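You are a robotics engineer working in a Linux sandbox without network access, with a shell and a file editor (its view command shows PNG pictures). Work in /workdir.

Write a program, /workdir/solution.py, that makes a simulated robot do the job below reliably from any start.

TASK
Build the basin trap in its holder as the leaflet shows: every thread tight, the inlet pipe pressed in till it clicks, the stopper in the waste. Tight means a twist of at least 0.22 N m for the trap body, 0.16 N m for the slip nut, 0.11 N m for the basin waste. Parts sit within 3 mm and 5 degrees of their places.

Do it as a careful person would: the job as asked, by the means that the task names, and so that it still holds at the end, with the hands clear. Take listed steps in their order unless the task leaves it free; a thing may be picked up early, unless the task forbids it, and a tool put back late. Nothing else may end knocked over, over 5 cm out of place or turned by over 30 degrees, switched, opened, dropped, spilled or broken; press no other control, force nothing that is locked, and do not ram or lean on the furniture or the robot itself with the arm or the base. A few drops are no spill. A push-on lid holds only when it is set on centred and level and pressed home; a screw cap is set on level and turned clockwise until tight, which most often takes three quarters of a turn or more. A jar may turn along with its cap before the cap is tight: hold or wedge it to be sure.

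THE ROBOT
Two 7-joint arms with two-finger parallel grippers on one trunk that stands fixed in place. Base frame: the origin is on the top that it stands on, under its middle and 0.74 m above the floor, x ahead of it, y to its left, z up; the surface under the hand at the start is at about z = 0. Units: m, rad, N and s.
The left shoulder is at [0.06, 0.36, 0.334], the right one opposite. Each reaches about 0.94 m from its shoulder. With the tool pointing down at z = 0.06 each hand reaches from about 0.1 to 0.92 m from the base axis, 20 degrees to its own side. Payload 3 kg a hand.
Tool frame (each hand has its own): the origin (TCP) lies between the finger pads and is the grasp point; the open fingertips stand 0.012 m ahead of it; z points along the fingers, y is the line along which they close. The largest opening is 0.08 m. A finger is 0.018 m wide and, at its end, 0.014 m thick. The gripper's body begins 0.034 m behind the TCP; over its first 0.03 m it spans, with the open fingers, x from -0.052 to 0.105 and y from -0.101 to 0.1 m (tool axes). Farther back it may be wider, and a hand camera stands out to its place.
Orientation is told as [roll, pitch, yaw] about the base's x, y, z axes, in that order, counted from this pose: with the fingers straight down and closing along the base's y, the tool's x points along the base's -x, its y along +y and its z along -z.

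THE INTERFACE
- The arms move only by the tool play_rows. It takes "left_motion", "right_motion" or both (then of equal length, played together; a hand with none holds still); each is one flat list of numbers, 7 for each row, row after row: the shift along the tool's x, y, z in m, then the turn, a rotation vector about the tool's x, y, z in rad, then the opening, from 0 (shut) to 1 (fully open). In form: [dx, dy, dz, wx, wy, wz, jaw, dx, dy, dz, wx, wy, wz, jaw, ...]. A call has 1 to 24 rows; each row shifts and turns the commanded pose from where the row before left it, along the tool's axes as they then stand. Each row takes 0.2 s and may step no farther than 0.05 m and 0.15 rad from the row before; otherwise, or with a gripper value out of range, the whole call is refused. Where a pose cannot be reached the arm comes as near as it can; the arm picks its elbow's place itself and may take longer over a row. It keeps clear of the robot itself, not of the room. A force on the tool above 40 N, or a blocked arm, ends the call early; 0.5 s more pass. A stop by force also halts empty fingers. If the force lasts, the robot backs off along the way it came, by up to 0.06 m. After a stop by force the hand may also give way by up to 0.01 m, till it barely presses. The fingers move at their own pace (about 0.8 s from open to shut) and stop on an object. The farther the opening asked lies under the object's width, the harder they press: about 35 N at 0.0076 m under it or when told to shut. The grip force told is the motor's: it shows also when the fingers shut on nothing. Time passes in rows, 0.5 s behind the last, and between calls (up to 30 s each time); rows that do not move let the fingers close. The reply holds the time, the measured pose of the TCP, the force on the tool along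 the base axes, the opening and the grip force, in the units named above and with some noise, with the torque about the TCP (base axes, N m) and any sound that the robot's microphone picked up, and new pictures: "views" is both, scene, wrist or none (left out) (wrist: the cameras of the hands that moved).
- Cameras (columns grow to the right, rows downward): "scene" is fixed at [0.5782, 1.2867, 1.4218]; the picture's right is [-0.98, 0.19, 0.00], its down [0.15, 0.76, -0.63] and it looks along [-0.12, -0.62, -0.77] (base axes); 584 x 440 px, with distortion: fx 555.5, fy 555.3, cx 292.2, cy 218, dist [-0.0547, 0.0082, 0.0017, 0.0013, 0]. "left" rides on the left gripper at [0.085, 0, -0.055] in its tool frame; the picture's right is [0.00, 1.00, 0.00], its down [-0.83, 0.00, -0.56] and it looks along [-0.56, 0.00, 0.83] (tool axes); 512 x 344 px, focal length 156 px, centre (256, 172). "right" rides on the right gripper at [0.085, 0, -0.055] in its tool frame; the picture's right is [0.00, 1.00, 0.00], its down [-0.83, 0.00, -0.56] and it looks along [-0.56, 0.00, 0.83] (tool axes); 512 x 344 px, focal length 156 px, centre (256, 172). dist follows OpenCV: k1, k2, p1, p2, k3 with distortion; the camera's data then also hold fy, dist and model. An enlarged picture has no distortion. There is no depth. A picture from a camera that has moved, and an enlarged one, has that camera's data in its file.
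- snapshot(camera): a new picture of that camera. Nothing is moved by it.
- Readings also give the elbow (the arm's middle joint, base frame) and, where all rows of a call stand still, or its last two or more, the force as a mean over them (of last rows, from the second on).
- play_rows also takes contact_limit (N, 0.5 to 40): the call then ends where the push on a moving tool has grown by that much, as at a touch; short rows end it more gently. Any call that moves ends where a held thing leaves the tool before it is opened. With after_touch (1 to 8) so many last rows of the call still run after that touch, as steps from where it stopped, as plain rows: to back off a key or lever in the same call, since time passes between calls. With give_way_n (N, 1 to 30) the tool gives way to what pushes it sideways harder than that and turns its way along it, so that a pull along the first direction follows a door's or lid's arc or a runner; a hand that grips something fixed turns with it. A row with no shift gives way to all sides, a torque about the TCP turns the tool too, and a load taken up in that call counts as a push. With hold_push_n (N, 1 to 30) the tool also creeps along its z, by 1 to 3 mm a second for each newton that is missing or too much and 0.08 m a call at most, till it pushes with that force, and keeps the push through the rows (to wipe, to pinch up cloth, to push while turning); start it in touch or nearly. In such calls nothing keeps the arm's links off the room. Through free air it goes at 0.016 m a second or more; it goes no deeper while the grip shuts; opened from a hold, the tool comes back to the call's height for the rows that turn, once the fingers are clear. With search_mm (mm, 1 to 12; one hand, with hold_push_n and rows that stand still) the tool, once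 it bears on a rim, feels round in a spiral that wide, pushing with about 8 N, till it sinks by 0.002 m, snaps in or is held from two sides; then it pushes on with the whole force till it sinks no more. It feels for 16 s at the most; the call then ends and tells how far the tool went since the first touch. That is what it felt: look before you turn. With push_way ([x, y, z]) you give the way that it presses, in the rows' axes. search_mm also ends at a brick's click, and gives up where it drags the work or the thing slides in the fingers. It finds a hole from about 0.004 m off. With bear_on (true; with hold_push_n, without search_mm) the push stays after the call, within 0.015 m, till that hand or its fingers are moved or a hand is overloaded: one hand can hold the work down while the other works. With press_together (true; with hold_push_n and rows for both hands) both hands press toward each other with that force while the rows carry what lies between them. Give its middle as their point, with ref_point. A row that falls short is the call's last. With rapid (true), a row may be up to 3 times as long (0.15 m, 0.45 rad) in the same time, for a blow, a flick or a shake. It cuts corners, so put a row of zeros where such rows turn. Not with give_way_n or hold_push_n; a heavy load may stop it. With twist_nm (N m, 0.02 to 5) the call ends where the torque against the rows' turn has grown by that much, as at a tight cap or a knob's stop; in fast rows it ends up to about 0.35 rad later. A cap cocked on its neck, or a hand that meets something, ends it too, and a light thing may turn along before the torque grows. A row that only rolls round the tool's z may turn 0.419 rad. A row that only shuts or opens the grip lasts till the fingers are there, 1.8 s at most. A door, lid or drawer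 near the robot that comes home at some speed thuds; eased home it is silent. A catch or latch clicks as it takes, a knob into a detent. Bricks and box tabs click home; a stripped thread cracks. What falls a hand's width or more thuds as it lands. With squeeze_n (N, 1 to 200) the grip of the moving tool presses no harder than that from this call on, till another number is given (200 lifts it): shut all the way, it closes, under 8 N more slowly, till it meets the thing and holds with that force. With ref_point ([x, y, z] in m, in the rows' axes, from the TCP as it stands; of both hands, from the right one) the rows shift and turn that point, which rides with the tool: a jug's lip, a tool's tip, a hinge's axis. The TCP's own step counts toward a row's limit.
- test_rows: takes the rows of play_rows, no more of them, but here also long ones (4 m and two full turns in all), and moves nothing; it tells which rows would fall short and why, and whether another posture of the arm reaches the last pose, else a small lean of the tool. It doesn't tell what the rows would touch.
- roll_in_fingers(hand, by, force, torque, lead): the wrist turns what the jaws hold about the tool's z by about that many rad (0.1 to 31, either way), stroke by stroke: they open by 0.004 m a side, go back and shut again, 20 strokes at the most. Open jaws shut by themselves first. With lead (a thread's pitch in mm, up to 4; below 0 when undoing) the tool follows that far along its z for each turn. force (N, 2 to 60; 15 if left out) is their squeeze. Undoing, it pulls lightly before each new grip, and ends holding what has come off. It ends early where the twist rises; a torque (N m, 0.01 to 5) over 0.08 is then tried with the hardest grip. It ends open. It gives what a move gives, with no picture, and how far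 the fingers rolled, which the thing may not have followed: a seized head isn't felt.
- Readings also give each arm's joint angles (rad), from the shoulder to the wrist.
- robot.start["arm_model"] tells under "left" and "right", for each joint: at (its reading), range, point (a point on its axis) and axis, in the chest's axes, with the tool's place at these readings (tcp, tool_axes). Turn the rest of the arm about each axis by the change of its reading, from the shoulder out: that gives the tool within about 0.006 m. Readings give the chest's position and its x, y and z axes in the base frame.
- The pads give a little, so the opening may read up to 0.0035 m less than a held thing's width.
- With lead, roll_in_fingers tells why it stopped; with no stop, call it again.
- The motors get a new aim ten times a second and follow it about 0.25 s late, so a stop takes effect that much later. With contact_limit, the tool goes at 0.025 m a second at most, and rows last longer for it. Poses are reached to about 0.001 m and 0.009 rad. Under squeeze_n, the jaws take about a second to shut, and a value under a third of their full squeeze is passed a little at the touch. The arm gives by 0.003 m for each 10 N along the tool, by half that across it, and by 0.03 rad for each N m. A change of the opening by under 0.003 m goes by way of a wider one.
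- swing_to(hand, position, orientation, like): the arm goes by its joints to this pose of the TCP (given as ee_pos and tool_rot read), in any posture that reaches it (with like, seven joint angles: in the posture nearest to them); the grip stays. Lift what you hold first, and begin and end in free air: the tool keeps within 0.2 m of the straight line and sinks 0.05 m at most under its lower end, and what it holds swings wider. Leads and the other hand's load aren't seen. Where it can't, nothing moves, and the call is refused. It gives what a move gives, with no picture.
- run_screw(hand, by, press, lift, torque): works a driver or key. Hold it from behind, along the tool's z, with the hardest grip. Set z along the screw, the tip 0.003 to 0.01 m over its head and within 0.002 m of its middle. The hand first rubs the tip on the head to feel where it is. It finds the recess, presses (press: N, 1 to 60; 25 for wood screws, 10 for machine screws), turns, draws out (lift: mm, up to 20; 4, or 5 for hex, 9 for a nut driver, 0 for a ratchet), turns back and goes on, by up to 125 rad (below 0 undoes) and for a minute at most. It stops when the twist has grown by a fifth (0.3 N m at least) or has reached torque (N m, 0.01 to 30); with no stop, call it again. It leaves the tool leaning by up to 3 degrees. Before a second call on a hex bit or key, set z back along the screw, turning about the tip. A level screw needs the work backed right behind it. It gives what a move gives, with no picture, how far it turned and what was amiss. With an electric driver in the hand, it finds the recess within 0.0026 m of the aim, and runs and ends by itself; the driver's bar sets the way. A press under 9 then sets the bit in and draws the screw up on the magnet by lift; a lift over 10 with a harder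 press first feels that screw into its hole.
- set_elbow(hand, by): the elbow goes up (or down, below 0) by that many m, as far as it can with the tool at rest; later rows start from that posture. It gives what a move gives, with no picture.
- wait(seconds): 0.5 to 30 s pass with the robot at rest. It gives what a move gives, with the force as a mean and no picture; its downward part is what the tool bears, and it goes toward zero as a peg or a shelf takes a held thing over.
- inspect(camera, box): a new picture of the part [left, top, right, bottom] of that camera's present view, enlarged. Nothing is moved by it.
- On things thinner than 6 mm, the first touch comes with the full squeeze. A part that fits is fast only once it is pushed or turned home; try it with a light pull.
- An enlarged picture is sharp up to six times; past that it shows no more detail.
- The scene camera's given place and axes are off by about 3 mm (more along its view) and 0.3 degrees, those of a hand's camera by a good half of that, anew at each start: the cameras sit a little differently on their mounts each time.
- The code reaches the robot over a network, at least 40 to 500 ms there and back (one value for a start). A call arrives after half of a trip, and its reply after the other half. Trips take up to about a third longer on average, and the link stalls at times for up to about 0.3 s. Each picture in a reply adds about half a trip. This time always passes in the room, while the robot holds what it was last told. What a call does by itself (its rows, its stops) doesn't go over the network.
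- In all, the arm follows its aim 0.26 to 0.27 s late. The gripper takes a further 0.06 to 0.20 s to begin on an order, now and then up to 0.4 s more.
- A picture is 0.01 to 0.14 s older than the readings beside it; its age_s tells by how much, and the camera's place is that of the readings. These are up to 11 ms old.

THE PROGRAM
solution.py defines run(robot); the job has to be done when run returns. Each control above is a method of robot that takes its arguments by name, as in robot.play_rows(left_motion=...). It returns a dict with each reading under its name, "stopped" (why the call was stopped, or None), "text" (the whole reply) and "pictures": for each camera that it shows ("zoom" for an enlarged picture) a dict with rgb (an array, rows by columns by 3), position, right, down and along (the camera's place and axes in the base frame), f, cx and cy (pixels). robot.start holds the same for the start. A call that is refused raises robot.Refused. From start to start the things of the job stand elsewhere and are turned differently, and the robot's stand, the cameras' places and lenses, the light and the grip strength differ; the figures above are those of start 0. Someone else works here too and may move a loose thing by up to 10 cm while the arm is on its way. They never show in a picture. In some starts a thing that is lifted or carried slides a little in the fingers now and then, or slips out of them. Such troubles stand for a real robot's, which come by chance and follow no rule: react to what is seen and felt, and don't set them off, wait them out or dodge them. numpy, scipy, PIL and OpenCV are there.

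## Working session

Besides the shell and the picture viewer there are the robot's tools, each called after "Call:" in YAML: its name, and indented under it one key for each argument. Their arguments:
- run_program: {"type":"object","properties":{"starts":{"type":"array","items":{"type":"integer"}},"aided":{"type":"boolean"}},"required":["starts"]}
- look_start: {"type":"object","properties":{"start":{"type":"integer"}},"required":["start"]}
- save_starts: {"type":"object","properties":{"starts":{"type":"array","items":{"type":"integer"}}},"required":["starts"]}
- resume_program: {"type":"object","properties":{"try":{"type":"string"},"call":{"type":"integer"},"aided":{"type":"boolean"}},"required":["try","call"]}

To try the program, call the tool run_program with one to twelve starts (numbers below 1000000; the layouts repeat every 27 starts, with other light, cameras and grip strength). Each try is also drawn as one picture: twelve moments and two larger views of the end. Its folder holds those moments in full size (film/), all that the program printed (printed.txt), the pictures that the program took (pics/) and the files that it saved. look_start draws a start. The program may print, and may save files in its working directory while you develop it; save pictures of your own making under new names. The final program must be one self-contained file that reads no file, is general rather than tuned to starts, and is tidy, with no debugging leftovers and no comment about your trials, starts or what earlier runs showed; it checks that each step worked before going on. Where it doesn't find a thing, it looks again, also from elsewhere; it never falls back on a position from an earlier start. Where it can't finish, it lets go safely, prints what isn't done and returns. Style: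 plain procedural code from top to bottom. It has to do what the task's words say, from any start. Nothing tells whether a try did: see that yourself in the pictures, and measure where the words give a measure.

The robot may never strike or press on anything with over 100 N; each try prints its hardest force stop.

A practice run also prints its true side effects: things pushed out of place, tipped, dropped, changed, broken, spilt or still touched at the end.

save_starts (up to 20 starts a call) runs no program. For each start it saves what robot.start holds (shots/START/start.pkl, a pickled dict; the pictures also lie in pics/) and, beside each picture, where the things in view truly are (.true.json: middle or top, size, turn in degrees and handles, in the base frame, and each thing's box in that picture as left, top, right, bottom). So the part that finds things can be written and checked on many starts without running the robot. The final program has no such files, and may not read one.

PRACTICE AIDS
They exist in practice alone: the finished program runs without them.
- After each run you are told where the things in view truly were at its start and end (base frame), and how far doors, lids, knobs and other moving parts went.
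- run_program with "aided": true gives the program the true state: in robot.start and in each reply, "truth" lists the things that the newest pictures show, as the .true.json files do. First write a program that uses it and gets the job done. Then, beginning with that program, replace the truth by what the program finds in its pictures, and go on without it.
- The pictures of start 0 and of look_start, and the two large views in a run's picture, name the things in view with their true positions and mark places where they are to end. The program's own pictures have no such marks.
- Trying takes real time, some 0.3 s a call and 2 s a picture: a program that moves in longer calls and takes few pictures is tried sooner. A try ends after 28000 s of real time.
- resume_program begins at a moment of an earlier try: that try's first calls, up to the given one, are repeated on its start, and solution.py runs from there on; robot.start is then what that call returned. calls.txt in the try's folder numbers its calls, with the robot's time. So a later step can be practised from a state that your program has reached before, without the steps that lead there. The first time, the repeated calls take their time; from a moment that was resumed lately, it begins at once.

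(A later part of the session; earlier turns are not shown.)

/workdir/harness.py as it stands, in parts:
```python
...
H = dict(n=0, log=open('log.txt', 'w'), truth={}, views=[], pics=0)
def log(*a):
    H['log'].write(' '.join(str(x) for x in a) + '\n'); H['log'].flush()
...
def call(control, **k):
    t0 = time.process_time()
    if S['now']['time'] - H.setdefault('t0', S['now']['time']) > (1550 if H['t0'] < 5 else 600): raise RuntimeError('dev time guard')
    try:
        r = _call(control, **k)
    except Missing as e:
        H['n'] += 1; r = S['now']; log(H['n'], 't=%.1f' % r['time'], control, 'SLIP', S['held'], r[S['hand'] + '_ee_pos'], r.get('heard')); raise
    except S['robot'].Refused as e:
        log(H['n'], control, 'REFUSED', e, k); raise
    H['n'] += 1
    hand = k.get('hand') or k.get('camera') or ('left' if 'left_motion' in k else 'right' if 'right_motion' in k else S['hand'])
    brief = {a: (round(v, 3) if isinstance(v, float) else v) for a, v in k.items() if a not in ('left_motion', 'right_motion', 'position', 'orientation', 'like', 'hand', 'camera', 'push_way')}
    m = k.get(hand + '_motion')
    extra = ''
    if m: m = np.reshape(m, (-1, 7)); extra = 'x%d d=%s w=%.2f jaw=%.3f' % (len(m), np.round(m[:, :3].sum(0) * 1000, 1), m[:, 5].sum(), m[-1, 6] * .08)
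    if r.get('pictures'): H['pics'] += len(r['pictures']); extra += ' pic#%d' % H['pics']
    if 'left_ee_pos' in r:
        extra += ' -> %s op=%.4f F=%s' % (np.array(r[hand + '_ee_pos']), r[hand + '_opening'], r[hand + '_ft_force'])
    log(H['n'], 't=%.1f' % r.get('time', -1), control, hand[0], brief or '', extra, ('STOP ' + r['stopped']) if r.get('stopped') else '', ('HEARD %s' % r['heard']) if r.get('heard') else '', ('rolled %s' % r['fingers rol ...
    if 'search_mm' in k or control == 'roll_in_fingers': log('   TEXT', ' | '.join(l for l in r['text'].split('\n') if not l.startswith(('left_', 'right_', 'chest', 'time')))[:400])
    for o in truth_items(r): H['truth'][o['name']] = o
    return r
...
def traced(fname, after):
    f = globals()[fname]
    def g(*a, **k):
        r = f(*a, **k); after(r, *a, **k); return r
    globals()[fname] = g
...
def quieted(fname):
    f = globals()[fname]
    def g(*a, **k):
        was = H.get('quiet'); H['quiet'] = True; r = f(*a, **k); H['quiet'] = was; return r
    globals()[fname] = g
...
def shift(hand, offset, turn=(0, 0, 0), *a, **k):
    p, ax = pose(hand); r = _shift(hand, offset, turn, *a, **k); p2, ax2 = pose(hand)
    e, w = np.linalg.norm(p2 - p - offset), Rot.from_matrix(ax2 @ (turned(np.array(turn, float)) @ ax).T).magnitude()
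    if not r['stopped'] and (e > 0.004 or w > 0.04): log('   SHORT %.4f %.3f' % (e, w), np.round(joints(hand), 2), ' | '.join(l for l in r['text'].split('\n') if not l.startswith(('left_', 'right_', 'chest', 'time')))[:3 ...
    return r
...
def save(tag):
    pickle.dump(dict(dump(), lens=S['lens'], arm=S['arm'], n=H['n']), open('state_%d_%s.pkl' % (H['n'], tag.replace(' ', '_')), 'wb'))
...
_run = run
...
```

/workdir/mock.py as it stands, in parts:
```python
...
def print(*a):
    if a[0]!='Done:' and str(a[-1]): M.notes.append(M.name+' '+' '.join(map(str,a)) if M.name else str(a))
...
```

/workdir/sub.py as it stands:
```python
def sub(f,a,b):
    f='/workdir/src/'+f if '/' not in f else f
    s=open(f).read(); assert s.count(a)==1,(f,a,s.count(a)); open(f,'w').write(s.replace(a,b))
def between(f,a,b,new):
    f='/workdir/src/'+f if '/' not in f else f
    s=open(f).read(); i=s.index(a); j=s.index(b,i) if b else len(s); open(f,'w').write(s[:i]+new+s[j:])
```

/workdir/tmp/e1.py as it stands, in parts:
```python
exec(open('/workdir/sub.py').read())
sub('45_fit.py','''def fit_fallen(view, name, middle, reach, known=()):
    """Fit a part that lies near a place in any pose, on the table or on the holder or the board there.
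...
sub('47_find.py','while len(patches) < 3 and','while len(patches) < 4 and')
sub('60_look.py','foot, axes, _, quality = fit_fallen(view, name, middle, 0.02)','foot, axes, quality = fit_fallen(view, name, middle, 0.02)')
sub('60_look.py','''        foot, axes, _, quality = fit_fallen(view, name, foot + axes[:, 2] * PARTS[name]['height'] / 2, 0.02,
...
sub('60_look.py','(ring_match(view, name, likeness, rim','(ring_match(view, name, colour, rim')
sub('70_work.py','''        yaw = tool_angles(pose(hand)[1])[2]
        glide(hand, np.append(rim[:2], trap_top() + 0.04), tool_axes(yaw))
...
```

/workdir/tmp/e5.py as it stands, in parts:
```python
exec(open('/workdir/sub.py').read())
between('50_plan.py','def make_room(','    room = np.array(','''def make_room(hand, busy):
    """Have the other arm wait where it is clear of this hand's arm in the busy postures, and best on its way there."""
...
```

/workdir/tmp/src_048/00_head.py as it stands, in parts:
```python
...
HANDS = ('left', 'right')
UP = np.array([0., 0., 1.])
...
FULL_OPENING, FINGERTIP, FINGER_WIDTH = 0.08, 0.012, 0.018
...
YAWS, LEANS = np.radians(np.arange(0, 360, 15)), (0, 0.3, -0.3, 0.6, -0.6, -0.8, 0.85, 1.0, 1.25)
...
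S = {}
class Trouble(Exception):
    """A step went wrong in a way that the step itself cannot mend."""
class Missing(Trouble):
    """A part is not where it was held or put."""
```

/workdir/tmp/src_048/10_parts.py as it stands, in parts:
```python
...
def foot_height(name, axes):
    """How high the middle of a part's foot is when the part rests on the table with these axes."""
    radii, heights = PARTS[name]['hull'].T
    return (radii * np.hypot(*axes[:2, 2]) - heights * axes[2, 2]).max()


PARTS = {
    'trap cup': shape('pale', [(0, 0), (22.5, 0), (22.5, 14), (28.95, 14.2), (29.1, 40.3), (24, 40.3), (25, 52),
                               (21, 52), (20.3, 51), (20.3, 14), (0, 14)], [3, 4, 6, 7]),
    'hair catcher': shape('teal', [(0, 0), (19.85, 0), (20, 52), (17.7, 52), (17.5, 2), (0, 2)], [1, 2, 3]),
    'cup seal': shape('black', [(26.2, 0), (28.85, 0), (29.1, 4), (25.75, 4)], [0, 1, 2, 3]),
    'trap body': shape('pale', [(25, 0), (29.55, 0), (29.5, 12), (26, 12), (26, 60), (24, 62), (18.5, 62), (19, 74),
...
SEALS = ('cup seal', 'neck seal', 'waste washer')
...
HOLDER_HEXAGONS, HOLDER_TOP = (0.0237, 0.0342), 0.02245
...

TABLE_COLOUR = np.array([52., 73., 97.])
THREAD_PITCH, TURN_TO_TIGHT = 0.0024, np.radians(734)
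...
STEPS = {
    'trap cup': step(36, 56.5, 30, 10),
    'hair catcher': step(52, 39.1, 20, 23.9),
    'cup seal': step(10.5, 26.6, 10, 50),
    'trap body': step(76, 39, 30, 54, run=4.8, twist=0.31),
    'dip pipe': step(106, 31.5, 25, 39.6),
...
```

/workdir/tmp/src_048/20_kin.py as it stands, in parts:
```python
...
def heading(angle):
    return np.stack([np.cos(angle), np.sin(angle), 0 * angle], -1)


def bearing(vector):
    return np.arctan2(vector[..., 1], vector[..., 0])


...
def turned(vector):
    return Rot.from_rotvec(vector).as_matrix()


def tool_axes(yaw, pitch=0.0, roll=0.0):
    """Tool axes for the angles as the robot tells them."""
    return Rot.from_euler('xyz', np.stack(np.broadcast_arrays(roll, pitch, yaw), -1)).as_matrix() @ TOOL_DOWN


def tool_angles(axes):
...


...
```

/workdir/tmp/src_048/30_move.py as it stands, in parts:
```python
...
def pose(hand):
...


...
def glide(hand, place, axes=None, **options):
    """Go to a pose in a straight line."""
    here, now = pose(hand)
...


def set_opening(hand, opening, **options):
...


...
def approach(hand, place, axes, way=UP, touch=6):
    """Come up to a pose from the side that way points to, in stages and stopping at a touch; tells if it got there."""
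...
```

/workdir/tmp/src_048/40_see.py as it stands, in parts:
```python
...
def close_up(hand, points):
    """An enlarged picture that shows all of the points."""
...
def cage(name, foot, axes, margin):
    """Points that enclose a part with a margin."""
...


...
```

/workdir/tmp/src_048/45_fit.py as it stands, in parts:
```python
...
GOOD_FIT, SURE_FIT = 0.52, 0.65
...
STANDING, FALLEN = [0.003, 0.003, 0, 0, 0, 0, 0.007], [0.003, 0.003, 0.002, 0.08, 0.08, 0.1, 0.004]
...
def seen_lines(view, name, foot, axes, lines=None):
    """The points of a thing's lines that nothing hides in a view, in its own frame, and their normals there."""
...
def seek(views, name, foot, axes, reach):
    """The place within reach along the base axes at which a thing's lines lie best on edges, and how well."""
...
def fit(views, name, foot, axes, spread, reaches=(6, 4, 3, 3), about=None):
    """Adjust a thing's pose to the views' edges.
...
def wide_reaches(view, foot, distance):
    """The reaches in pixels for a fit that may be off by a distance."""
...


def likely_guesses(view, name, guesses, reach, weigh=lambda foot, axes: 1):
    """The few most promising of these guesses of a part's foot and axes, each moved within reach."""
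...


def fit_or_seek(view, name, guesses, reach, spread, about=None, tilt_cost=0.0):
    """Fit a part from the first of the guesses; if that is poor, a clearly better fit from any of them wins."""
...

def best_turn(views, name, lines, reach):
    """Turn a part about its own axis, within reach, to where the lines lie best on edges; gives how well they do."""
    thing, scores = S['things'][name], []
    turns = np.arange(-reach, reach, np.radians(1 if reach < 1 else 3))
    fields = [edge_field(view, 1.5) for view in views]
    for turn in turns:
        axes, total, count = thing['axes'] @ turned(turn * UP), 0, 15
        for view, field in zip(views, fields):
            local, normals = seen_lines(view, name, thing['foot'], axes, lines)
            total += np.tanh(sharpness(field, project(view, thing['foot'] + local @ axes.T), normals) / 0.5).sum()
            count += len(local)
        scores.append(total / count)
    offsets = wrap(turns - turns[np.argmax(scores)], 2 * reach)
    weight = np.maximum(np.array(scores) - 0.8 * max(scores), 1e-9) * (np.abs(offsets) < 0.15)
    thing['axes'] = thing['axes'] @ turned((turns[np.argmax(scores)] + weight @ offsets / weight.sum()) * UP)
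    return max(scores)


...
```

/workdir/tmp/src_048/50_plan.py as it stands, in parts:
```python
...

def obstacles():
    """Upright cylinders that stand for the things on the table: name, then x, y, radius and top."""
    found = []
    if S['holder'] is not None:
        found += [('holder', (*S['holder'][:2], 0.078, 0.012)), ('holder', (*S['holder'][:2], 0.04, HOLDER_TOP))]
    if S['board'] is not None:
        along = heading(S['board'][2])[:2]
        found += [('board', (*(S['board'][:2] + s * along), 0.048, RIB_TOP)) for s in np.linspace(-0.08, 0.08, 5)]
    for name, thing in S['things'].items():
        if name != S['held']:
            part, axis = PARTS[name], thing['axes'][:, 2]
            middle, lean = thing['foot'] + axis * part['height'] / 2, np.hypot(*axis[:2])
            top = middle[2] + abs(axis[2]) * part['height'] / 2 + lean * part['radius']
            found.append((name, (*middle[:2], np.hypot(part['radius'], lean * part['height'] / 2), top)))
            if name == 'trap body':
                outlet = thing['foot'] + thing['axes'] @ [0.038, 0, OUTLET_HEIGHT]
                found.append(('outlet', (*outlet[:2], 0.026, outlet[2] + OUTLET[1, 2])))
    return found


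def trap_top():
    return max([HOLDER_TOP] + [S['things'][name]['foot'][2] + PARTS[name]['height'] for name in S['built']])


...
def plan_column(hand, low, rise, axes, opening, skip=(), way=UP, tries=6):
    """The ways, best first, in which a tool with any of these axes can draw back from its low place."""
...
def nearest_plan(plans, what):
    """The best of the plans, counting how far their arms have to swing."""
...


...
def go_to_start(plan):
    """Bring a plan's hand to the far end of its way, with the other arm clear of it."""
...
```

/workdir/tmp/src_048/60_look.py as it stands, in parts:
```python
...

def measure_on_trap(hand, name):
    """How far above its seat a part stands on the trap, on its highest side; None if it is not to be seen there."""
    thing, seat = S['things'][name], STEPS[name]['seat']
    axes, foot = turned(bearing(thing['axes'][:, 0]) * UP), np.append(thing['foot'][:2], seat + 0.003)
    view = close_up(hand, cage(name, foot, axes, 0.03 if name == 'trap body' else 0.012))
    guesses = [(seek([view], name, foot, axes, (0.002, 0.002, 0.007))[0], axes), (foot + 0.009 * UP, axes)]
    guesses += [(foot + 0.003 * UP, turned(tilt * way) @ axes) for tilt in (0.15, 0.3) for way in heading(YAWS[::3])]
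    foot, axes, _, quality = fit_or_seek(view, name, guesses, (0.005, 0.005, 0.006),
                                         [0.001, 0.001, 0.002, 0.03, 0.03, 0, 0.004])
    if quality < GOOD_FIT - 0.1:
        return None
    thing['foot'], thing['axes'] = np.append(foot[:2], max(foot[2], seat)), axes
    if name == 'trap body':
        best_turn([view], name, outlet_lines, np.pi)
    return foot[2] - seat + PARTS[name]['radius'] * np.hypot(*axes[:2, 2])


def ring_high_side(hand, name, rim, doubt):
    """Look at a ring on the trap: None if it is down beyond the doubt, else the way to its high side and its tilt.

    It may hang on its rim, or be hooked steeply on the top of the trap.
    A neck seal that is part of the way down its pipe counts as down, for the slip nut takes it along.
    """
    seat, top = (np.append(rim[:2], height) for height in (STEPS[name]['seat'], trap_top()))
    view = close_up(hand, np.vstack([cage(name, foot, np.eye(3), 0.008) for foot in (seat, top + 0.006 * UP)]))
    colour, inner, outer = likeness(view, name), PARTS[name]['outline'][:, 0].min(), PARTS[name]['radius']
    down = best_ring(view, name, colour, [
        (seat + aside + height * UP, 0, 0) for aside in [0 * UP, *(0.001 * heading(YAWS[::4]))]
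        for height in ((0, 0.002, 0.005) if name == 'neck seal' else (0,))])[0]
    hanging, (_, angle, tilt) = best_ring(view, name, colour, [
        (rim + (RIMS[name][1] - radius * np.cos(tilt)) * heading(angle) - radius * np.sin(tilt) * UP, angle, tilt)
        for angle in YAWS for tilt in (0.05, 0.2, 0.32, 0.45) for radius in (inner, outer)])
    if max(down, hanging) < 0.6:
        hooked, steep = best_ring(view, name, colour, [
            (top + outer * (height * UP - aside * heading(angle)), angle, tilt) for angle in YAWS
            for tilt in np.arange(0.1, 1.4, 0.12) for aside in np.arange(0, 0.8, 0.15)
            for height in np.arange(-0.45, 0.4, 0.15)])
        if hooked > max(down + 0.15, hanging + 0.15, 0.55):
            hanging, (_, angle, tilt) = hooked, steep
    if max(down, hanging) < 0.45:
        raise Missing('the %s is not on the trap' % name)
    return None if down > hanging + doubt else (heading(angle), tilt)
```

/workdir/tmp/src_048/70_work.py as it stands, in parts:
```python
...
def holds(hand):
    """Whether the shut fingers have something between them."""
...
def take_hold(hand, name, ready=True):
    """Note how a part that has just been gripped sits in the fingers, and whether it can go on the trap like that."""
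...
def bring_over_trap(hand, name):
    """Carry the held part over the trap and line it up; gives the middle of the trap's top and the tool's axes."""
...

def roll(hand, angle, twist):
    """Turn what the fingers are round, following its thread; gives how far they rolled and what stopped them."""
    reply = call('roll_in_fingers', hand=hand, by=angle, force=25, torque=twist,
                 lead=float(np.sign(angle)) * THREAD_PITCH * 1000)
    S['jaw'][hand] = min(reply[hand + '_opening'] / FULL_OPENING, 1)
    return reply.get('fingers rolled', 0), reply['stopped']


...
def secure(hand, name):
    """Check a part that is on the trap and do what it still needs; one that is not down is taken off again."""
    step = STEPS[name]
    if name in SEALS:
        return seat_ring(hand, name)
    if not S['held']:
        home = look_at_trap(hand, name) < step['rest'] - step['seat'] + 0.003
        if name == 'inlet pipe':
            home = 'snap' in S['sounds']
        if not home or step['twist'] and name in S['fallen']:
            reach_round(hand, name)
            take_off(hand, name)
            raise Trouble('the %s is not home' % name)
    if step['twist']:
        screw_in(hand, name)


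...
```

View /workdir/tmp/a.png

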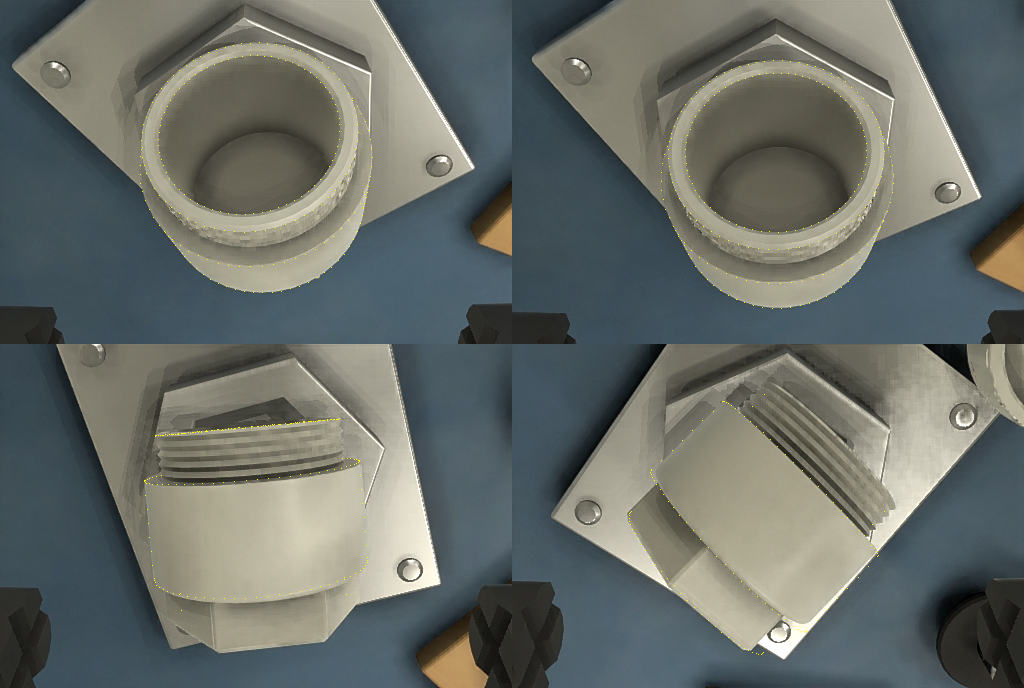

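```bash
cd /workdir; ls runs | wc -l; grep -h 'PRINT Try' runs/04[0-9]*/log.txt runs/05*/log.txt 2>/dev/null | sort | uniq -c | sort -rn | head -40; grep -H 'does not go in' runs/*/log.txt | cut -c1-120 | uniq -c | tail -12
python3 - <<'E'
import glob,re,collections,numpy as np
Q=collections.defaultdict(list)
for f in glob.glob('/workdir/runs/05[12]*/log.txt'):
    if '1019' in f: continue
    L=open(f).read().split('\n')
    for i,l in enumerate(L):
        if l.startswith('   on_trap'):
            for k in (1,2):
                m=re.match(r'   fit (.*) q=([\d.]+)',L[i-k])
                if m: Q[m[1]].append(float(m[2])); break
for k,v in Q.items(): print(k,len(v),np.percentile(v,[0,10,50,100]))
E
```

```text
102
     17 PRINT Trying again: the neck seal is nowhere to be seen
     16 PRINT Trying again: the basin waste cannot be gripped
      7 PRINT Trying again: the neck seal is not on the trap
      5 PRINT Trying again: the trap cup is not on the trap
      5 PRINT Trying again: no arm can reach the waste stopper
      4 PRINT Trying again: the trap cup is nowhere to be seen
      4 PRINT Trying again: the basin waste slipped from the fingers
      2 PRINT Trying again: the trap cup slipped from the fingers
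      2 PRINT Trying again: the slip nut slipped from the fingers
      2 PRINT Trying again: no free way for the left arm
      1 PRINT Trying again: the waste stopper slipped from the fingers
      1 PRINT Trying again: the trap cup is not home
      1 PRINT Trying again: the trap cup does not go in
      1 PRINT Trying again: the cup seal slipped from the fingers
      1 PRINT Trying again: the basin waste is stopped above the table
      1 PRINT Trying again: the basin waste is not on the trap
      1 PRINT Trying again: the basin waste does not come tight
      1 PRINT Trying again: the basin waste cannot be turned on: the jaws are shut, and hold nothing
      1 runs/037_start17/log.txt:PRINT Trying again: the trap body does not go in
      1 runs/052_start1019/log.txt:PRINT Trying again: the trap cup does not go in
trap cup 19 [0.84 0.85 0.89 0.96]
hair catcher 19 [0.93  0.948 0.96  0.99 ]
trap body 19 [0.6  0.67 0.74 0.91]
dip pipe 19 [0.72  0.826 0.92  0.97 ]
slip nut 19 [0.64 0.69 0.75 0.84]
inlet pipe 19 [0.81 0.83 0.86 0.93]
basin waste 38 [0.58  0.617 0.7   0.82 ]
waste stopper 19 [0.67  0.702 0.77  0.83 ]
```

```bash
cd /workdir; python3 - <<'E'
exec(open('/workdir/sub.py').read())
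sub('50_plan.py','''def trap_top():
    return max([HOLDER_TOP] + [S['things'][name]['foot'][2] + PARTS[name]['height'] for name in S['built']])
''','''def trap_top(without=None):
    """How high the trap stands, with a part that has tipped over on it."""
    return max([HOLDER_TOP] + [top_of(name) if tipped(name) else S['things'][name]['foot'][2] + PARTS[name]['height']
                               for name in S['built'] if name != without])
''')
sub('50_plan.py','''def obstacles():''','''def tipped(name):
    return S['things'][name]['axes'][2, 2] < np.cos(STEEP)


def top_of(name):
    return S['things'][name]['foot'][2] + foot_height(name, -S['things'][name]['axes'])


def obstacles():''')
sub('10_parts.py','''TABLE_COLOUR =''','''# The tilt beyond which a part on the trap counts as tipped over.
STEEP = 0.35
TABLE_COLOUR =''')
sub('45_fit.py','''def best_turn(''','''def fit_tipped(view, name, mouth, known):
    """Fit a part that leans in the trap's mouth or lies on it; a pose that shows more lines counts for more."""
    height, radius, guesses = PARTS[name]['height'], PARTS[name]['radius'], []
    for tilt in np.linspace(STEEP, np.pi, 12):
        for yaw in np.linspace(0, 2 * np.pi, int(23 * np.sin(tilt)) + 1, endpoint=False):
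            axes = turned(yaw * UP) @ turned([0, tilt, 0])
            guesses.append((mouth + (foot_height(name, axes) - 0.01) * UP - axes[:, 2] * [1, 1, 0] * height / 2, axes))
            guesses += [(mouth, axes)] * int(tilt < 0.9 and height > radius)

    def weigh(foot, axes):
        return len(seen_lines(view, name, foot, axes)[0]) ** 0.3

    def refined(guesses):
        return [fit([view], name, *fit([view], name, *guess, FALLEN, wide_reaches(view, mouth, 0.0035))[:2], FALLEN)
                for guess in guesses]

    fits = refined([known, *likely_guesses(view, name, guesses, (0.013, 0.013, 0.011), weigh)])
    upended = [(foot + height * axes[:, 2], axes * [1, -1, -1]) for foot, axes, _, _ in fits]
    fits += refined(likely_guesses(view, name, upended, (0.008, 0.008, 0.008)))
    return max(fits, key=lambda one: one[3] * weigh(*one[:2]))


def best_turn(''')
between('60_look.py','def measure_on_trap','def ring_high_side','''def measure_on_trap(hand, name):
    """How far above its seat a part stands on the trap, on its highest side; None if it is not to be seen there."""
    thing, seat, fallen = S['things'][name], STEPS[name]['seat'], name in S['fallen']
    axes = turned(bearing(thing['axes'][:, 0]) * UP)
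    foot = np.append((S['holder'] if tipped(name) else thing['foot'])[:2], seat + 0.003)
    view = close_up(hand, cage(name, foot, axes, 0.03 if name == 'trap body' else 0.02 if fallen else 0.012))
    guesses = [(seek([view], name, foot, axes, (0.002, 0.002, 0.007))[0], axes), (foot + 0.009 * UP, axes)]
    guesses += [(foot + 0.003 * UP, turned(tilt * way) @ axes) for tilt in (0.15, 0.3) for way in heading(YAWS[::3])]
    best = fit_or_seek(view, name, guesses, (0.005, 0.005, 0.006), [0.001, 0.001, 0.002, 0.03, 0.03, 0, 0.004])
    if fallen and best[3] < SURE_FIT + 0.1:
        other = fit_tipped(view, name, np.append(S['holder'][:2], trap_top(name)), (thing['foot'], thing['axes']))
        best = other if other[3] > max(best[3] + 0.08, GOOD_FIT) else best
    foot, axes, _, quality = best
    if quality < GOOD_FIT - 0.1:
        return None
    thing['foot'], thing['axes'] = np.append(foot[:2], max(foot[2], seat)), axes
    if name == 'trap body':
        best_turn([view], name, outlet_lines, np.pi)
    return foot[2] - seat + PARTS[name]['radius'] * np.hypot(*axes[:2, 2])


''')
sub('70_work.py','''def roll(hand, angle, twist):''','''def lift_tipped(hand, name):
    """Grip a part that has tipped over on the trap across its axis, above all that is built, to set it aside."""
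    thing, part = S['things'][name], PARTS[name]
    axis, floor = thing['axes'][:, 2], trap_top(name) + FINGERTIP + 0.001
    place = thing['foot'] + axis * (STEPS[name]['grip'] - 0.004 if axis[2] > 0.7 else part['height'] / 2)
    place[2] = max(place[2], floor, top_of(name) - 0.03)
    yaws = bearing(axis) + (YAWS if axis[2] < -0.99 else np.array([0, np.pi]))
    plan = nearest_plan([plan for one in HANDS for plan in plan_column(
        one, place, top_of(name) + 0.04 - place[2], tool_axes(yaws), FULL_OPENING, S['built'] + ['holder', 'outlet'])],
        'the ' + name)
    S['hand'] = hand = plan['hand']
    go_to_start(plan)
    set_opening(hand, FULL_OPENING)
    if not approach(hand, place, plan['axes'], touch=3) and pose(hand)[0][2] > place[2] + 0.01:
        raise Trouble('the fingers do not get round the ' + name)
    set_opening(hand, 0, squeeze_n=STEPS[name]['squeeze'])
    if not holds(hand):
        raise Missing('the %s is not on the trap' % name)
    S['built'].remove(name)
    take_hold(hand, name, False)
    shift(hand, (trap_top() + 0.02 + foot_height(name, thing['axes']) - thing['foot'][2]) * UP, stride=0.005)


def roll(hand, angle, twist):''')
sub('70_work.py','''        if name == 'inlet pipe':
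            home = 'snap' in S['sounds']
''','''        if name == 'inlet pipe':
            home = 'snap' in S['sounds']
        if tipped(name):
            lift_tipped(hand, name)
            raise Trouble('the %s has tipped over on the trap' % name)
''')
E
cat > exp_trap.py <<'E'
_put = put_on
def put_on(hand, name):
    if name in H['throw']:
        H['throw'].remove(name); R = H['R']; H['tries'] = 0
        mouth, axes = bring_over_trap(hand, name)
        lean, off, way = R.uniform(-0.5, 0.6), R.uniform(0.002, 0.009), R.uniform(0, 6.28)
        if name in ('dip pipe', 'trap body', 'hair catcher', 'inlet pipe'): lean *= 0.4; off *= 0.6
        axes = axes @ turned([0, lean, 0])
        foot = mouth + off * heading(way) + (foot_height(name, axes @ S['hold'][1]) + R.uniform(0.005, 0.02)) * UP
        log('== throw', name, lean, off); glide(hand, foot - axes @ S['hold'][0], axes)
        set_opening(hand, 0.08); call('wait', seconds=1); tcp, tool = pose(hand)
        glide(hand, np.append(mouth[:2], tcp[2] + 0.03), tool_axes(tool_angles(tool)[2])) if shift(hand, 0.03 * UP) else 0
        raise Missing('thrown ' + name)
    _put(hand, name)
_back = back_off
def back_off(name, missing):
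    H['tries'] = H.get('tries', 0) + 1
    if H['tries'] > 5: raise RuntimeError('dev: too many tries')
    _back(name, missing); save('after_' + name)
quieted('fit_tipped')
traced('fit_tipped', lambda r, v, name, *a: log('   tipped', name, 'q=%.2f' % r[3], 'mid', r[0] + r[1][:, 2] * PARTS[name]['height'] / 2, 'tilt %.0f' % np.degrees(np.arccos(r[1][2, 2]))))
traced('measure_on_trap', lambda r, h, name: name in S['fallen'] and log('   TRUE', H['n'], name, r and round(r, 4), 'tilt %.0f' % np.degrees(np.arccos(min(S['things'][name]['axes'][2, 2], 1))), {k: v for k, v in H['truth'].get(name, {}).items() if k in ('centre', 'tilt')}))
def experiment(robot, path):
    H['R'] = np.random.default_rng(int(robot.start['left_ee_pos'][0] * 1e4) + int(robot.start['pictures']['left']['rgb'].sum()) % 1000)
    H['throw'] = set(STEPS) - set(SEALS)
    _run(robot)
E
cp exp_trap.py tmp/exp.py; sed -i 's/(1550 if H/(3500 if H/' harness.py; ./mk.sh
```

```text
(no output)
```

Call:
run_program:
  starts: [0,1,2,3,4,6]
  aided: true

```text
start 0: the program ran to its end; ended at 966 s after 511 calls; force stops 0; side effects: bt ring is still touched; picture: runs/053_start0/film.png
truly, at the start (base frame, m): trap cup middle [0.477, 0.272, 0.026], turned -36.0 degrees; hair catcher middle [0.583, 0.419, 0.026], turned -76.0 degrees; cup seal middle [0.449, 0.478, 0.02], turned -145.0 degrees; dip pipe middle [0.386, 0.016, 0.055], turned 174.0 degrees; neck seal middle [0.388, 0.435, 0.021], turned -145.0 degrees; waste washer middle [0.33, 0.395, 0.02], turned -145.0 degrees; trap body middle [0.677, 0.303, 0.037], turned -110.0 degrees; inlet pipe middle [0.059, 0.113, 0.024], turned 59.0 degrees; basin waste middle [0.064, -0.092, 0.019], turned -30.0 degrees; trap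 leaflet middle [0.528, -0.077, 0.133], turned -139.0 degrees; seal board middle [0.392, 0.438, 0.009], turned -145.0 degrees
truly, at the end (base frame, m): trap cup middle [0.347, 0.149, 0.036], turned 45.0 degrees; hair catcher middle [0.347, 0.148, 0.049], turned -152.0 degrees; cup seal middle [0.365, 0.113, 0.167], turned -128.0 degrees; dip pipe middle [0.386, 0.016, 0.055], turned 174.0 degrees; neck seal middle [0.388, 0.435, 0.021], turned -145.0 degrees; waste washer middle [0.33, 0.395, 0.02], turned -145.0 degrees; waste stopper middle [0.162, 0.171, 0.014], turned -67.0 degrees; trap body middle [0.677, 0.303, 0.037], turned -110.0 degrees; slip nut middle [0.242, 0.067, 0.012], turned 93.0 degrees; inlet pipe middle [0.059, 0.113, 0.024], turned 59.0 degrees; basin waste middle [0.064, -0.092, 0.019], turned -30.0 degrees; trap leaflet middle [0.528, -0.077, 0.133], turned -139.0 degrees; seal board middle [0.392, 0.438, 0.009], turned -145.0 degrees
[95] Trying again: thrown trap cup
[110] Trying again: the trap cup has tipped over on the trap
[172] Trying again: thrown hair catcher
[199] Trying again: the cup seal slipped from the fingers
[278] Trying again: the cup seal hangs on the rim
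[355] Trying again: the cup seal hangs on the rim
[432] Trying again: the cup seal hangs on the rim
[510] Trying again: the cup seal hangs on the rim
[510] Stopped: dev: too many tries. Not done: cup seal, trap body, dip pipe, neck seal, slip nut, inlet pipe, waste washer, basin waste, waste stopper.
calls 511 time 966.0

start 1: the program ran to its end; ended at 1929 s after 1030 calls; force stops 0; side effects: none; picture: runs/053_start1/film.png
truly, at the start (base frame, m): trap cup middle [0.253, -0.115, 0.026], turned -91.0 degrees; hair catcher middle [0.077, 0.16, 0.026], turned 68.0 degrees; cup seal middle [0.263, 0.233, 0.02], turned -95.0 degrees; dip pipe middle [0.406, -0.308, 0.055], turned -12.0 degrees; neck seal middle [0.256, 0.158, 0.021], turned -95.0 degrees; waste washer middle [0.25, 0.088, 0.02], turned -95.0 degrees; waste stopper middle [0.156, 0.08, 0.014], turned -79.0 degrees; trap body middle [0.37, 0.341, 0.037], turned 124.0 degrees; slip nut middle [0.483, 0.051, 0.012], turned 156.0 degrees; inlet pipe middle [0.493, -0.259, 0.024], turned 58.0 degrees; basin waste middle [0.1, -0.166, 0.019], turned -88.0 degrees; trap leaflet middle [0.675, -0.088, 0.133], turned -83.0 degrees; seal board middle [0.257, 0.163, 0.009], turned -95.0 degrees
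truly, at the end (base frame, m): trap cup middle [0.34, -0.05, 0.036], turned -32.0 degrees; cup seal middle [0.34, -0.05, 0.052], turned -83.0 degrees; dip pipe middle [0.339, -0.05, 0.095], turned -9.0 degrees; waste washer middle [0.34, -0.05, 0.171], turned 28.0 degrees; waste stopper middle [0.34, -0.05, 0.215], turned -150.0 degrees; trap body middle [0.34, -0.063, 0.091], turned -92.0 degrees; slip nut middle [0.34, -0.05, 0.13], turned -60.0 degrees; inlet pipe middle [0.339, -0.05, 0.158], turned -159.0 degrees; basin waste middle [0.339, -0.05, 0.191], turned -128.0 degrees; seal board middle [0.257, 0.163, 0.009], turned -95.0 degrees; trap leaflet middle [0.675, -0.088, 0.133], turned -83.0 degrees
[66] Trying again: thrown trap cup
[80] Trying again: the trap cup is not home
[83] Trying again: the trap cup slipped from the fingers
[98] Trying again: the trap cup has tipped over on the trap
[124] Trying again: the trap cup slipped from the fingers
[192] Trying again: thrown hair catcher
[202] Trying again: the hair catcher has tipped over on the trap
[463] Trying again: the trap body slipped from the fingers
[520] Trying again: thrown dip pipe
[529] Trying again: the dip pipe is not on the trap
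[671] Trying again: thrown slip nut
[683] Trying again: the slip nut is not home
[706] Trying again: the slip nut is not home
[747] Trying again: thrown inlet pipe
[758] Trying again: the inlet pipe is not home
[790] Trying again: the inlet pipe is not home
[859] Trying again: thrown basin waste
[869] Trying again: the basin waste has tipped over on the trap
[903] Trying again: the basin waste slipped from the fingers
[1027] Trying again: thrown waste stopper
calls 1030 time 1928.6

start 2: the program ran to its end; ended at 1418 s after 804 calls; force stops 0; side effects: none; picture: runs/053_start2/film.png
truly, at the start (base frame, m): trap cup middle [0.419, 0.173, 0.026], turned 87.0 degrees; hair catcher middle [0.482, 0.262, 0.026], turned -72.0 degrees; cup seal middle [0.441, 0.442, 0.02], turned -137.0 degrees; dip pipe middle [0.188, -0.152, 0.055], turned -128.0 degrees; neck seal middle [0.386, 0.39, 0.021], turned -137.0 degrees; waste washer middle [0.335, 0.342, 0.02], turned -137.0 degrees; waste stopper middle [0.383, 0.018, 0.014], turned -104.0 degrees; trap body middle [0.69, 0.285, 0.037], turned -121.0 degrees; slip nut middle [0.201, 0.17, 0.012], turned -109.0 degrees; inlet pipe middle [0.081, 0.208, 0.024], turned -18.0 degrees; basin waste middle [0.238, 0.019, 0.019], turned 123.0 degrees; trap leaflet middle [0.583, -0.05, 0.133], turned -122.0 degrees; seal board middle [0.39, 0.394, 0.009], turned -137.0 degrees
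truly, at the end (base frame, m): trap cup middle [0.248, -0.111, 0.031], turned 144.0 degrees; cup seal middle [0.238, -0.123, 0.029], turned -37.0 degrees; dip pipe middle [0.208, -0.154, 0.026], turned -43.0 degrees; neck seal middle [0.181, -0.182, 0.024], turned -36.0 degrees; waste washer middle [0.336, 0.342, 0.02], turned -137.0 degrees; waste stopper middle [0.383, 0.018, 0.014], turned -104.0 degrees; trap body middle [0.22, -0.16, 0.026], turned -43.0 degrees; slip nut middle [0.184, -0.179, 0.025], turned -41.0 degrees; inlet pipe middle [0.081, 0.208, 0.024], turned -18.0 degrees; basin waste middle [0.238, 0.019, 0.019], turned 123.0 degrees; trap leaflet middle [0.583, -0.05, 0.133], turned -122.0 degrees
[61] Trying again: thrown trap cup
[72] Trying again: the trap cup has tipped over on the trap
[129] Trying again: thrown hair catcher
[144] Trying again: the hair catcher has tipped over on the trap
[231] Trying again: thrown trap body
[246] Trying again: the trap body has tipped over on the trap
[321] Trying again: thrown dip pipe
[388] Trying again: thrown slip nut
[397] Trying again: the slip nut is not on the trap
[493] Trying again: the slip nut is not on the trap
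[611] Trying again: the slip nut cannot be gripped
[713] Trying again: the slip nut cannot be gripped
[794] Trying again: the slip nut is stopped above the table
[794] Stopped: dev: too many tries. Not done: slip nut, inlet pipe, waste washer, basin waste, waste stopper.
[801] Letting go where the hand is: the slip nut is stopped above the table
calls 804 time 1417.9

start 3: the program ran to its end; ended at 1560 s after 887 calls; force stops 0; side effects: none; picture: runs/053_start3/film.png
truly, at the start (base frame, m): trap cup middle [0.375, 0.379, 0.026], turned 75.0 degrees; hair catcher middle [0.28, -0.08, 0.026], turned -2.0 degrees; cup seal middle [0.229, 0.319, 0.02], turned -99.0 degrees; dip pipe middle [0.419, -0.225, 0.055], turned 41.0 degrees; neck seal middle [0.217, 0.245, 0.021], turned -99.0 degrees; waste washer middle [0.206, 0.175, 0.02], turned -99.0 degrees; waste stopper middle [0.192, -0.103, 0.014], turned -123.0 degrees; trap body middle [0.364, 0.264, 0.037], turned 117.0 degrees; slip nut middle [0.371, 0.144, 0.012], turned 45.0 degrees; inlet pipe middle [0.162, 0.082, 0.024], turned -11.0 degrees; basin waste middle [0.362, -0.109, 0.019], turned -15.0 degrees; trap leaflet middle [0.622, 0.081, 0.133], turned -83.0 degrees
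truly, at the end (base frame, m): trap cup middle [0.34, 0.05, 0.036], turned -91.0 degrees; cup seal middle [0.34, 0.05, 0.052], turned -165.0 degrees; dip pipe middle [0.341, 0.05, 0.095], turned -21.0 degrees; waste stopper middle [0.341, 0.05, 0.215], turned -29.0 degrees; trap body middle [0.34, 0.037, 0.091], turned -88.0 degrees; slip nut middle [0.34, 0.05, 0.13], turned 56.0 degrees; inlet pipe middle [0.341, 0.05, 0.158], turned -156.0 degrees; basin waste middle [0.341, 0.05, 0.191], turned 108.0 degrees; trap leaflet middle [0.622, 0.081, 0.133], turned -83.0 degrees; seal board middle [0.217, 0.25, 0.009], turned -99.0 degrees
[63] Trying again: thrown trap cup
[72] Trying again: the trap cup is not on the trap
[174] Trying again: thrown hair catcher
[233] Trying again: thrown trap body
[244] Trying again: the trap body is not home
[289] Trying again: thrown dip pipe
[298] Trying again: the dip pipe is not on the trap
[319] Trying again: no arm can reach the dip pipe
[457] Trying again: thrown slip nut
[468] Trying again: the slip nut is not home
[493] Trying again: the slip nut is not home
[524] Trying again: the slip nut is not home
[573] Trying again: thrown inlet pipe
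[577] Trying again: the inlet pipe is not on the trap
[693] Trying again: thrown basin waste
[703] Trying again: the basin waste has tipped over on the trap
[835] Trying again: thrown waste stopper
[845] Trying again: the waste stopper has tipped over on the trap
calls 887 time 1559.6

start 4: the program ran to its end; ended at 1459 s after 810 calls; force stops 0; side effects: bt waste is still touched; picture: runs/053_start4/film.png
truly, at the start (base frame, m): trap cup middle [0.421, 0.164, 0.026], turned 29.0 degrees; hair catcher middle [0.435, 0.345, 0.026], turned 145.0 degrees; cup seal middle [0.308, 0.361, 0.02], turned -91.0 degrees; dip pipe middle [0.476, -0.215, 0.055], turned 15.0 degrees; neck seal middle [0.307, 0.286, 0.021], turned -91.0 degrees; waste washer middle [0.306, 0.216, 0.02], turned -91.0 degrees; waste stopper middle [0.191, -0.164, 0.014], turned 73.0 degrees; trap body middle [0.449, 0.491, 0.037], turned 88.0 degrees; slip nut middle [0.289, -0.073, 0.012], turned -95.0 degrees; inlet pipe middle [0.327, -0.167, 0.024], turned -111.0 degrees; basin waste middle [0.184, -0.037, 0.019], turned -168.0 degrees; seal board middle [0.307, 0.291, 0.009], turned -91.0 degrees; trap leaflet middle [0.648, 0.13, 0.133], turned -110.0 degrees
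truly, at the end (base frame, m): trap cup middle [0.34, 0.05, 0.096], turned 30.0 degrees; cup seal middle [0.34, 0.049, 0.111], turned -119.0 degrees; dip pipe middle [0.34, 0.05, 0.155], turned 3.0 degrees; waste washer middle [0.34, 0.05, 0.231], turned -76.0 degrees; waste stopper middle [0.191, -0.164, 0.014], turned 73.0 degrees; trap body middle [0.351, 0.043, 0.15], turned -33.0 degrees; slip nut middle [0.34, 0.05, 0.189], turned 102.0 degrees; inlet pipe middle [0.34, 0.05, 0.218], turned -158.0 degrees; basin waste middle [0.34, 0.05, 0.257], turned -83.0 degrees; seal board middle [0.307, 0.291, 0.009], turned -91.0 degrees; trap leaflet middle [0.648, 0.13, 0.133], turned -110.0 degrees
[49] Trying again: the trap cup slipped from the fingers
[75] Trying again: thrown trap cup
[85] Trying again: the trap cup has tipped over on the trap
[152] Trying again: thrown hair catcher
[162] Trying again: the hair catcher has tipped over on the trap
[273] Trying again: thrown trap body
[284] Trying again: the trap body is not home
[309] Trying again: the trap body does not go in
[333] Trying again: the trap body does not go in
[378] Trying again: thrown dip pipe
[388] Trying again: the dip pipe has tipped over on the trap
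[503] Trying again: thrown slip nut
[515] Trying again: the slip nut is not home
[541] Trying again: the slip nut is not home
[587] Trying again: thrown inlet pipe
[596] Trying again: the inlet pipe is not on the trap
[744] Trying again: thrown basin waste
[755] Trying again: the basin waste is not home
[769] Trying again: the basin waste is not home
[782] Trying again: the basin waste is not home
[795] Trying again: the basin waste is not home
[809] Trying again: the basin waste is not home
[809] Stopped: dev: too many tries. Not done: basin waste, waste stopper.
calls 810 time 1459.3

start 6: the program ran to its end; ended at 964 s after 533 calls; force stops 0; side effects: bt waste is still touched; picture: runs/053_start6/film.png
truly, at the start (base frame, m): trap cup middle [0.455, 0.194, 0.026], turned 44.0 degrees; hair catcher middle [0.086, 0.241, 0.026], turned -72.0 degrees; cup seal middle [0.317, 0.426, 0.02], turned -105.0 degrees; dip pipe middle [0.289, -0.094, 0.055], turned 32.0 degrees; neck seal middle [0.299, 0.354, 0.021], turned -105.0 degrees; waste washer middle [0.281, 0.286, 0.02], turned -105.0 degrees; waste stopper middle [0.34, 0.03, 0.014], turned 95.0 degrees; trap body middle [0.431, 0.561, 0.037], turned 75.0 degrees; slip nut middle [0.185, 0.174, 0.012], turned -122.0 degrees; inlet pipe middle [0.473, 0.009, 0.024], turned 90.0 degrees; basin waste middle [0.107, 0.078, 0.019], turned -122.0 degrees; seal board middle [0.3, 0.358, 0.009], turned -105.0 degrees; trap leaflet middle [0.651, 0.222, 0.133], turned -81.0 degrees
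truly, at the end (base frame, m): trap cup middle [0.34, 0.15, 0.095], turned 29.0 degrees; dip pipe middle [0.341, 0.15, 0.154], turned 178.0 degrees; neck seal middle [0.341, 0.15, 0.193], turned -149.0 degrees; waste washer middle [0.341, 0.149, 0.23], turned -87.0 degrees; waste stopper middle [0.34, 0.03, 0.014], turned 95.0 degrees; trap body middle [0.338, 0.163, 0.15], turned 101.0 degrees; slip nut middle [0.34, 0.15, 0.189], turned 161.0 degrees; inlet pipe middle [0.341, 0.15, 0.217], turned 87.0 degrees; basin waste middle [0.341, 0.15, 0.257], turned 150.0 degrees; seal board middle [0.3, 0.358, 0.009], turned -105.0 degrees; trap leaflet middle [0.651, 0.222, 0.133], turned -81.0 degrees
[60] Trying again: thrown trap cup
[105] Trying again: the left arm cannot swing there: it found no way there; nothing moved
[176] Trying again: thrown trap body
[188] Trying again: the trap body is not home
[228] Trying again: the dip pipe slipped from the fingers
[252] Trying again: thrown dip pipe
[264] Trying again: the dip pipe is not home
[337] Trying again: thrown slip nut
[349] Trying again: the slip nut is not home
[400] Trying again: thrown inlet pipe
[411] Trying again: the inlet pipe is not home
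[468] Trying again: thrown basin waste
[479] Trying again: the basin waste is not home
[493] Trying again: the basin waste is not home
[505] Trying again: the basin waste is not home
[518] Trying again: the basin waste is not home
[531] Trying again: the basin waste is not home
[531] Stopped: dev: too many tries. Not done: basin waste, waste stopper.
calls 532 time 964.0
```

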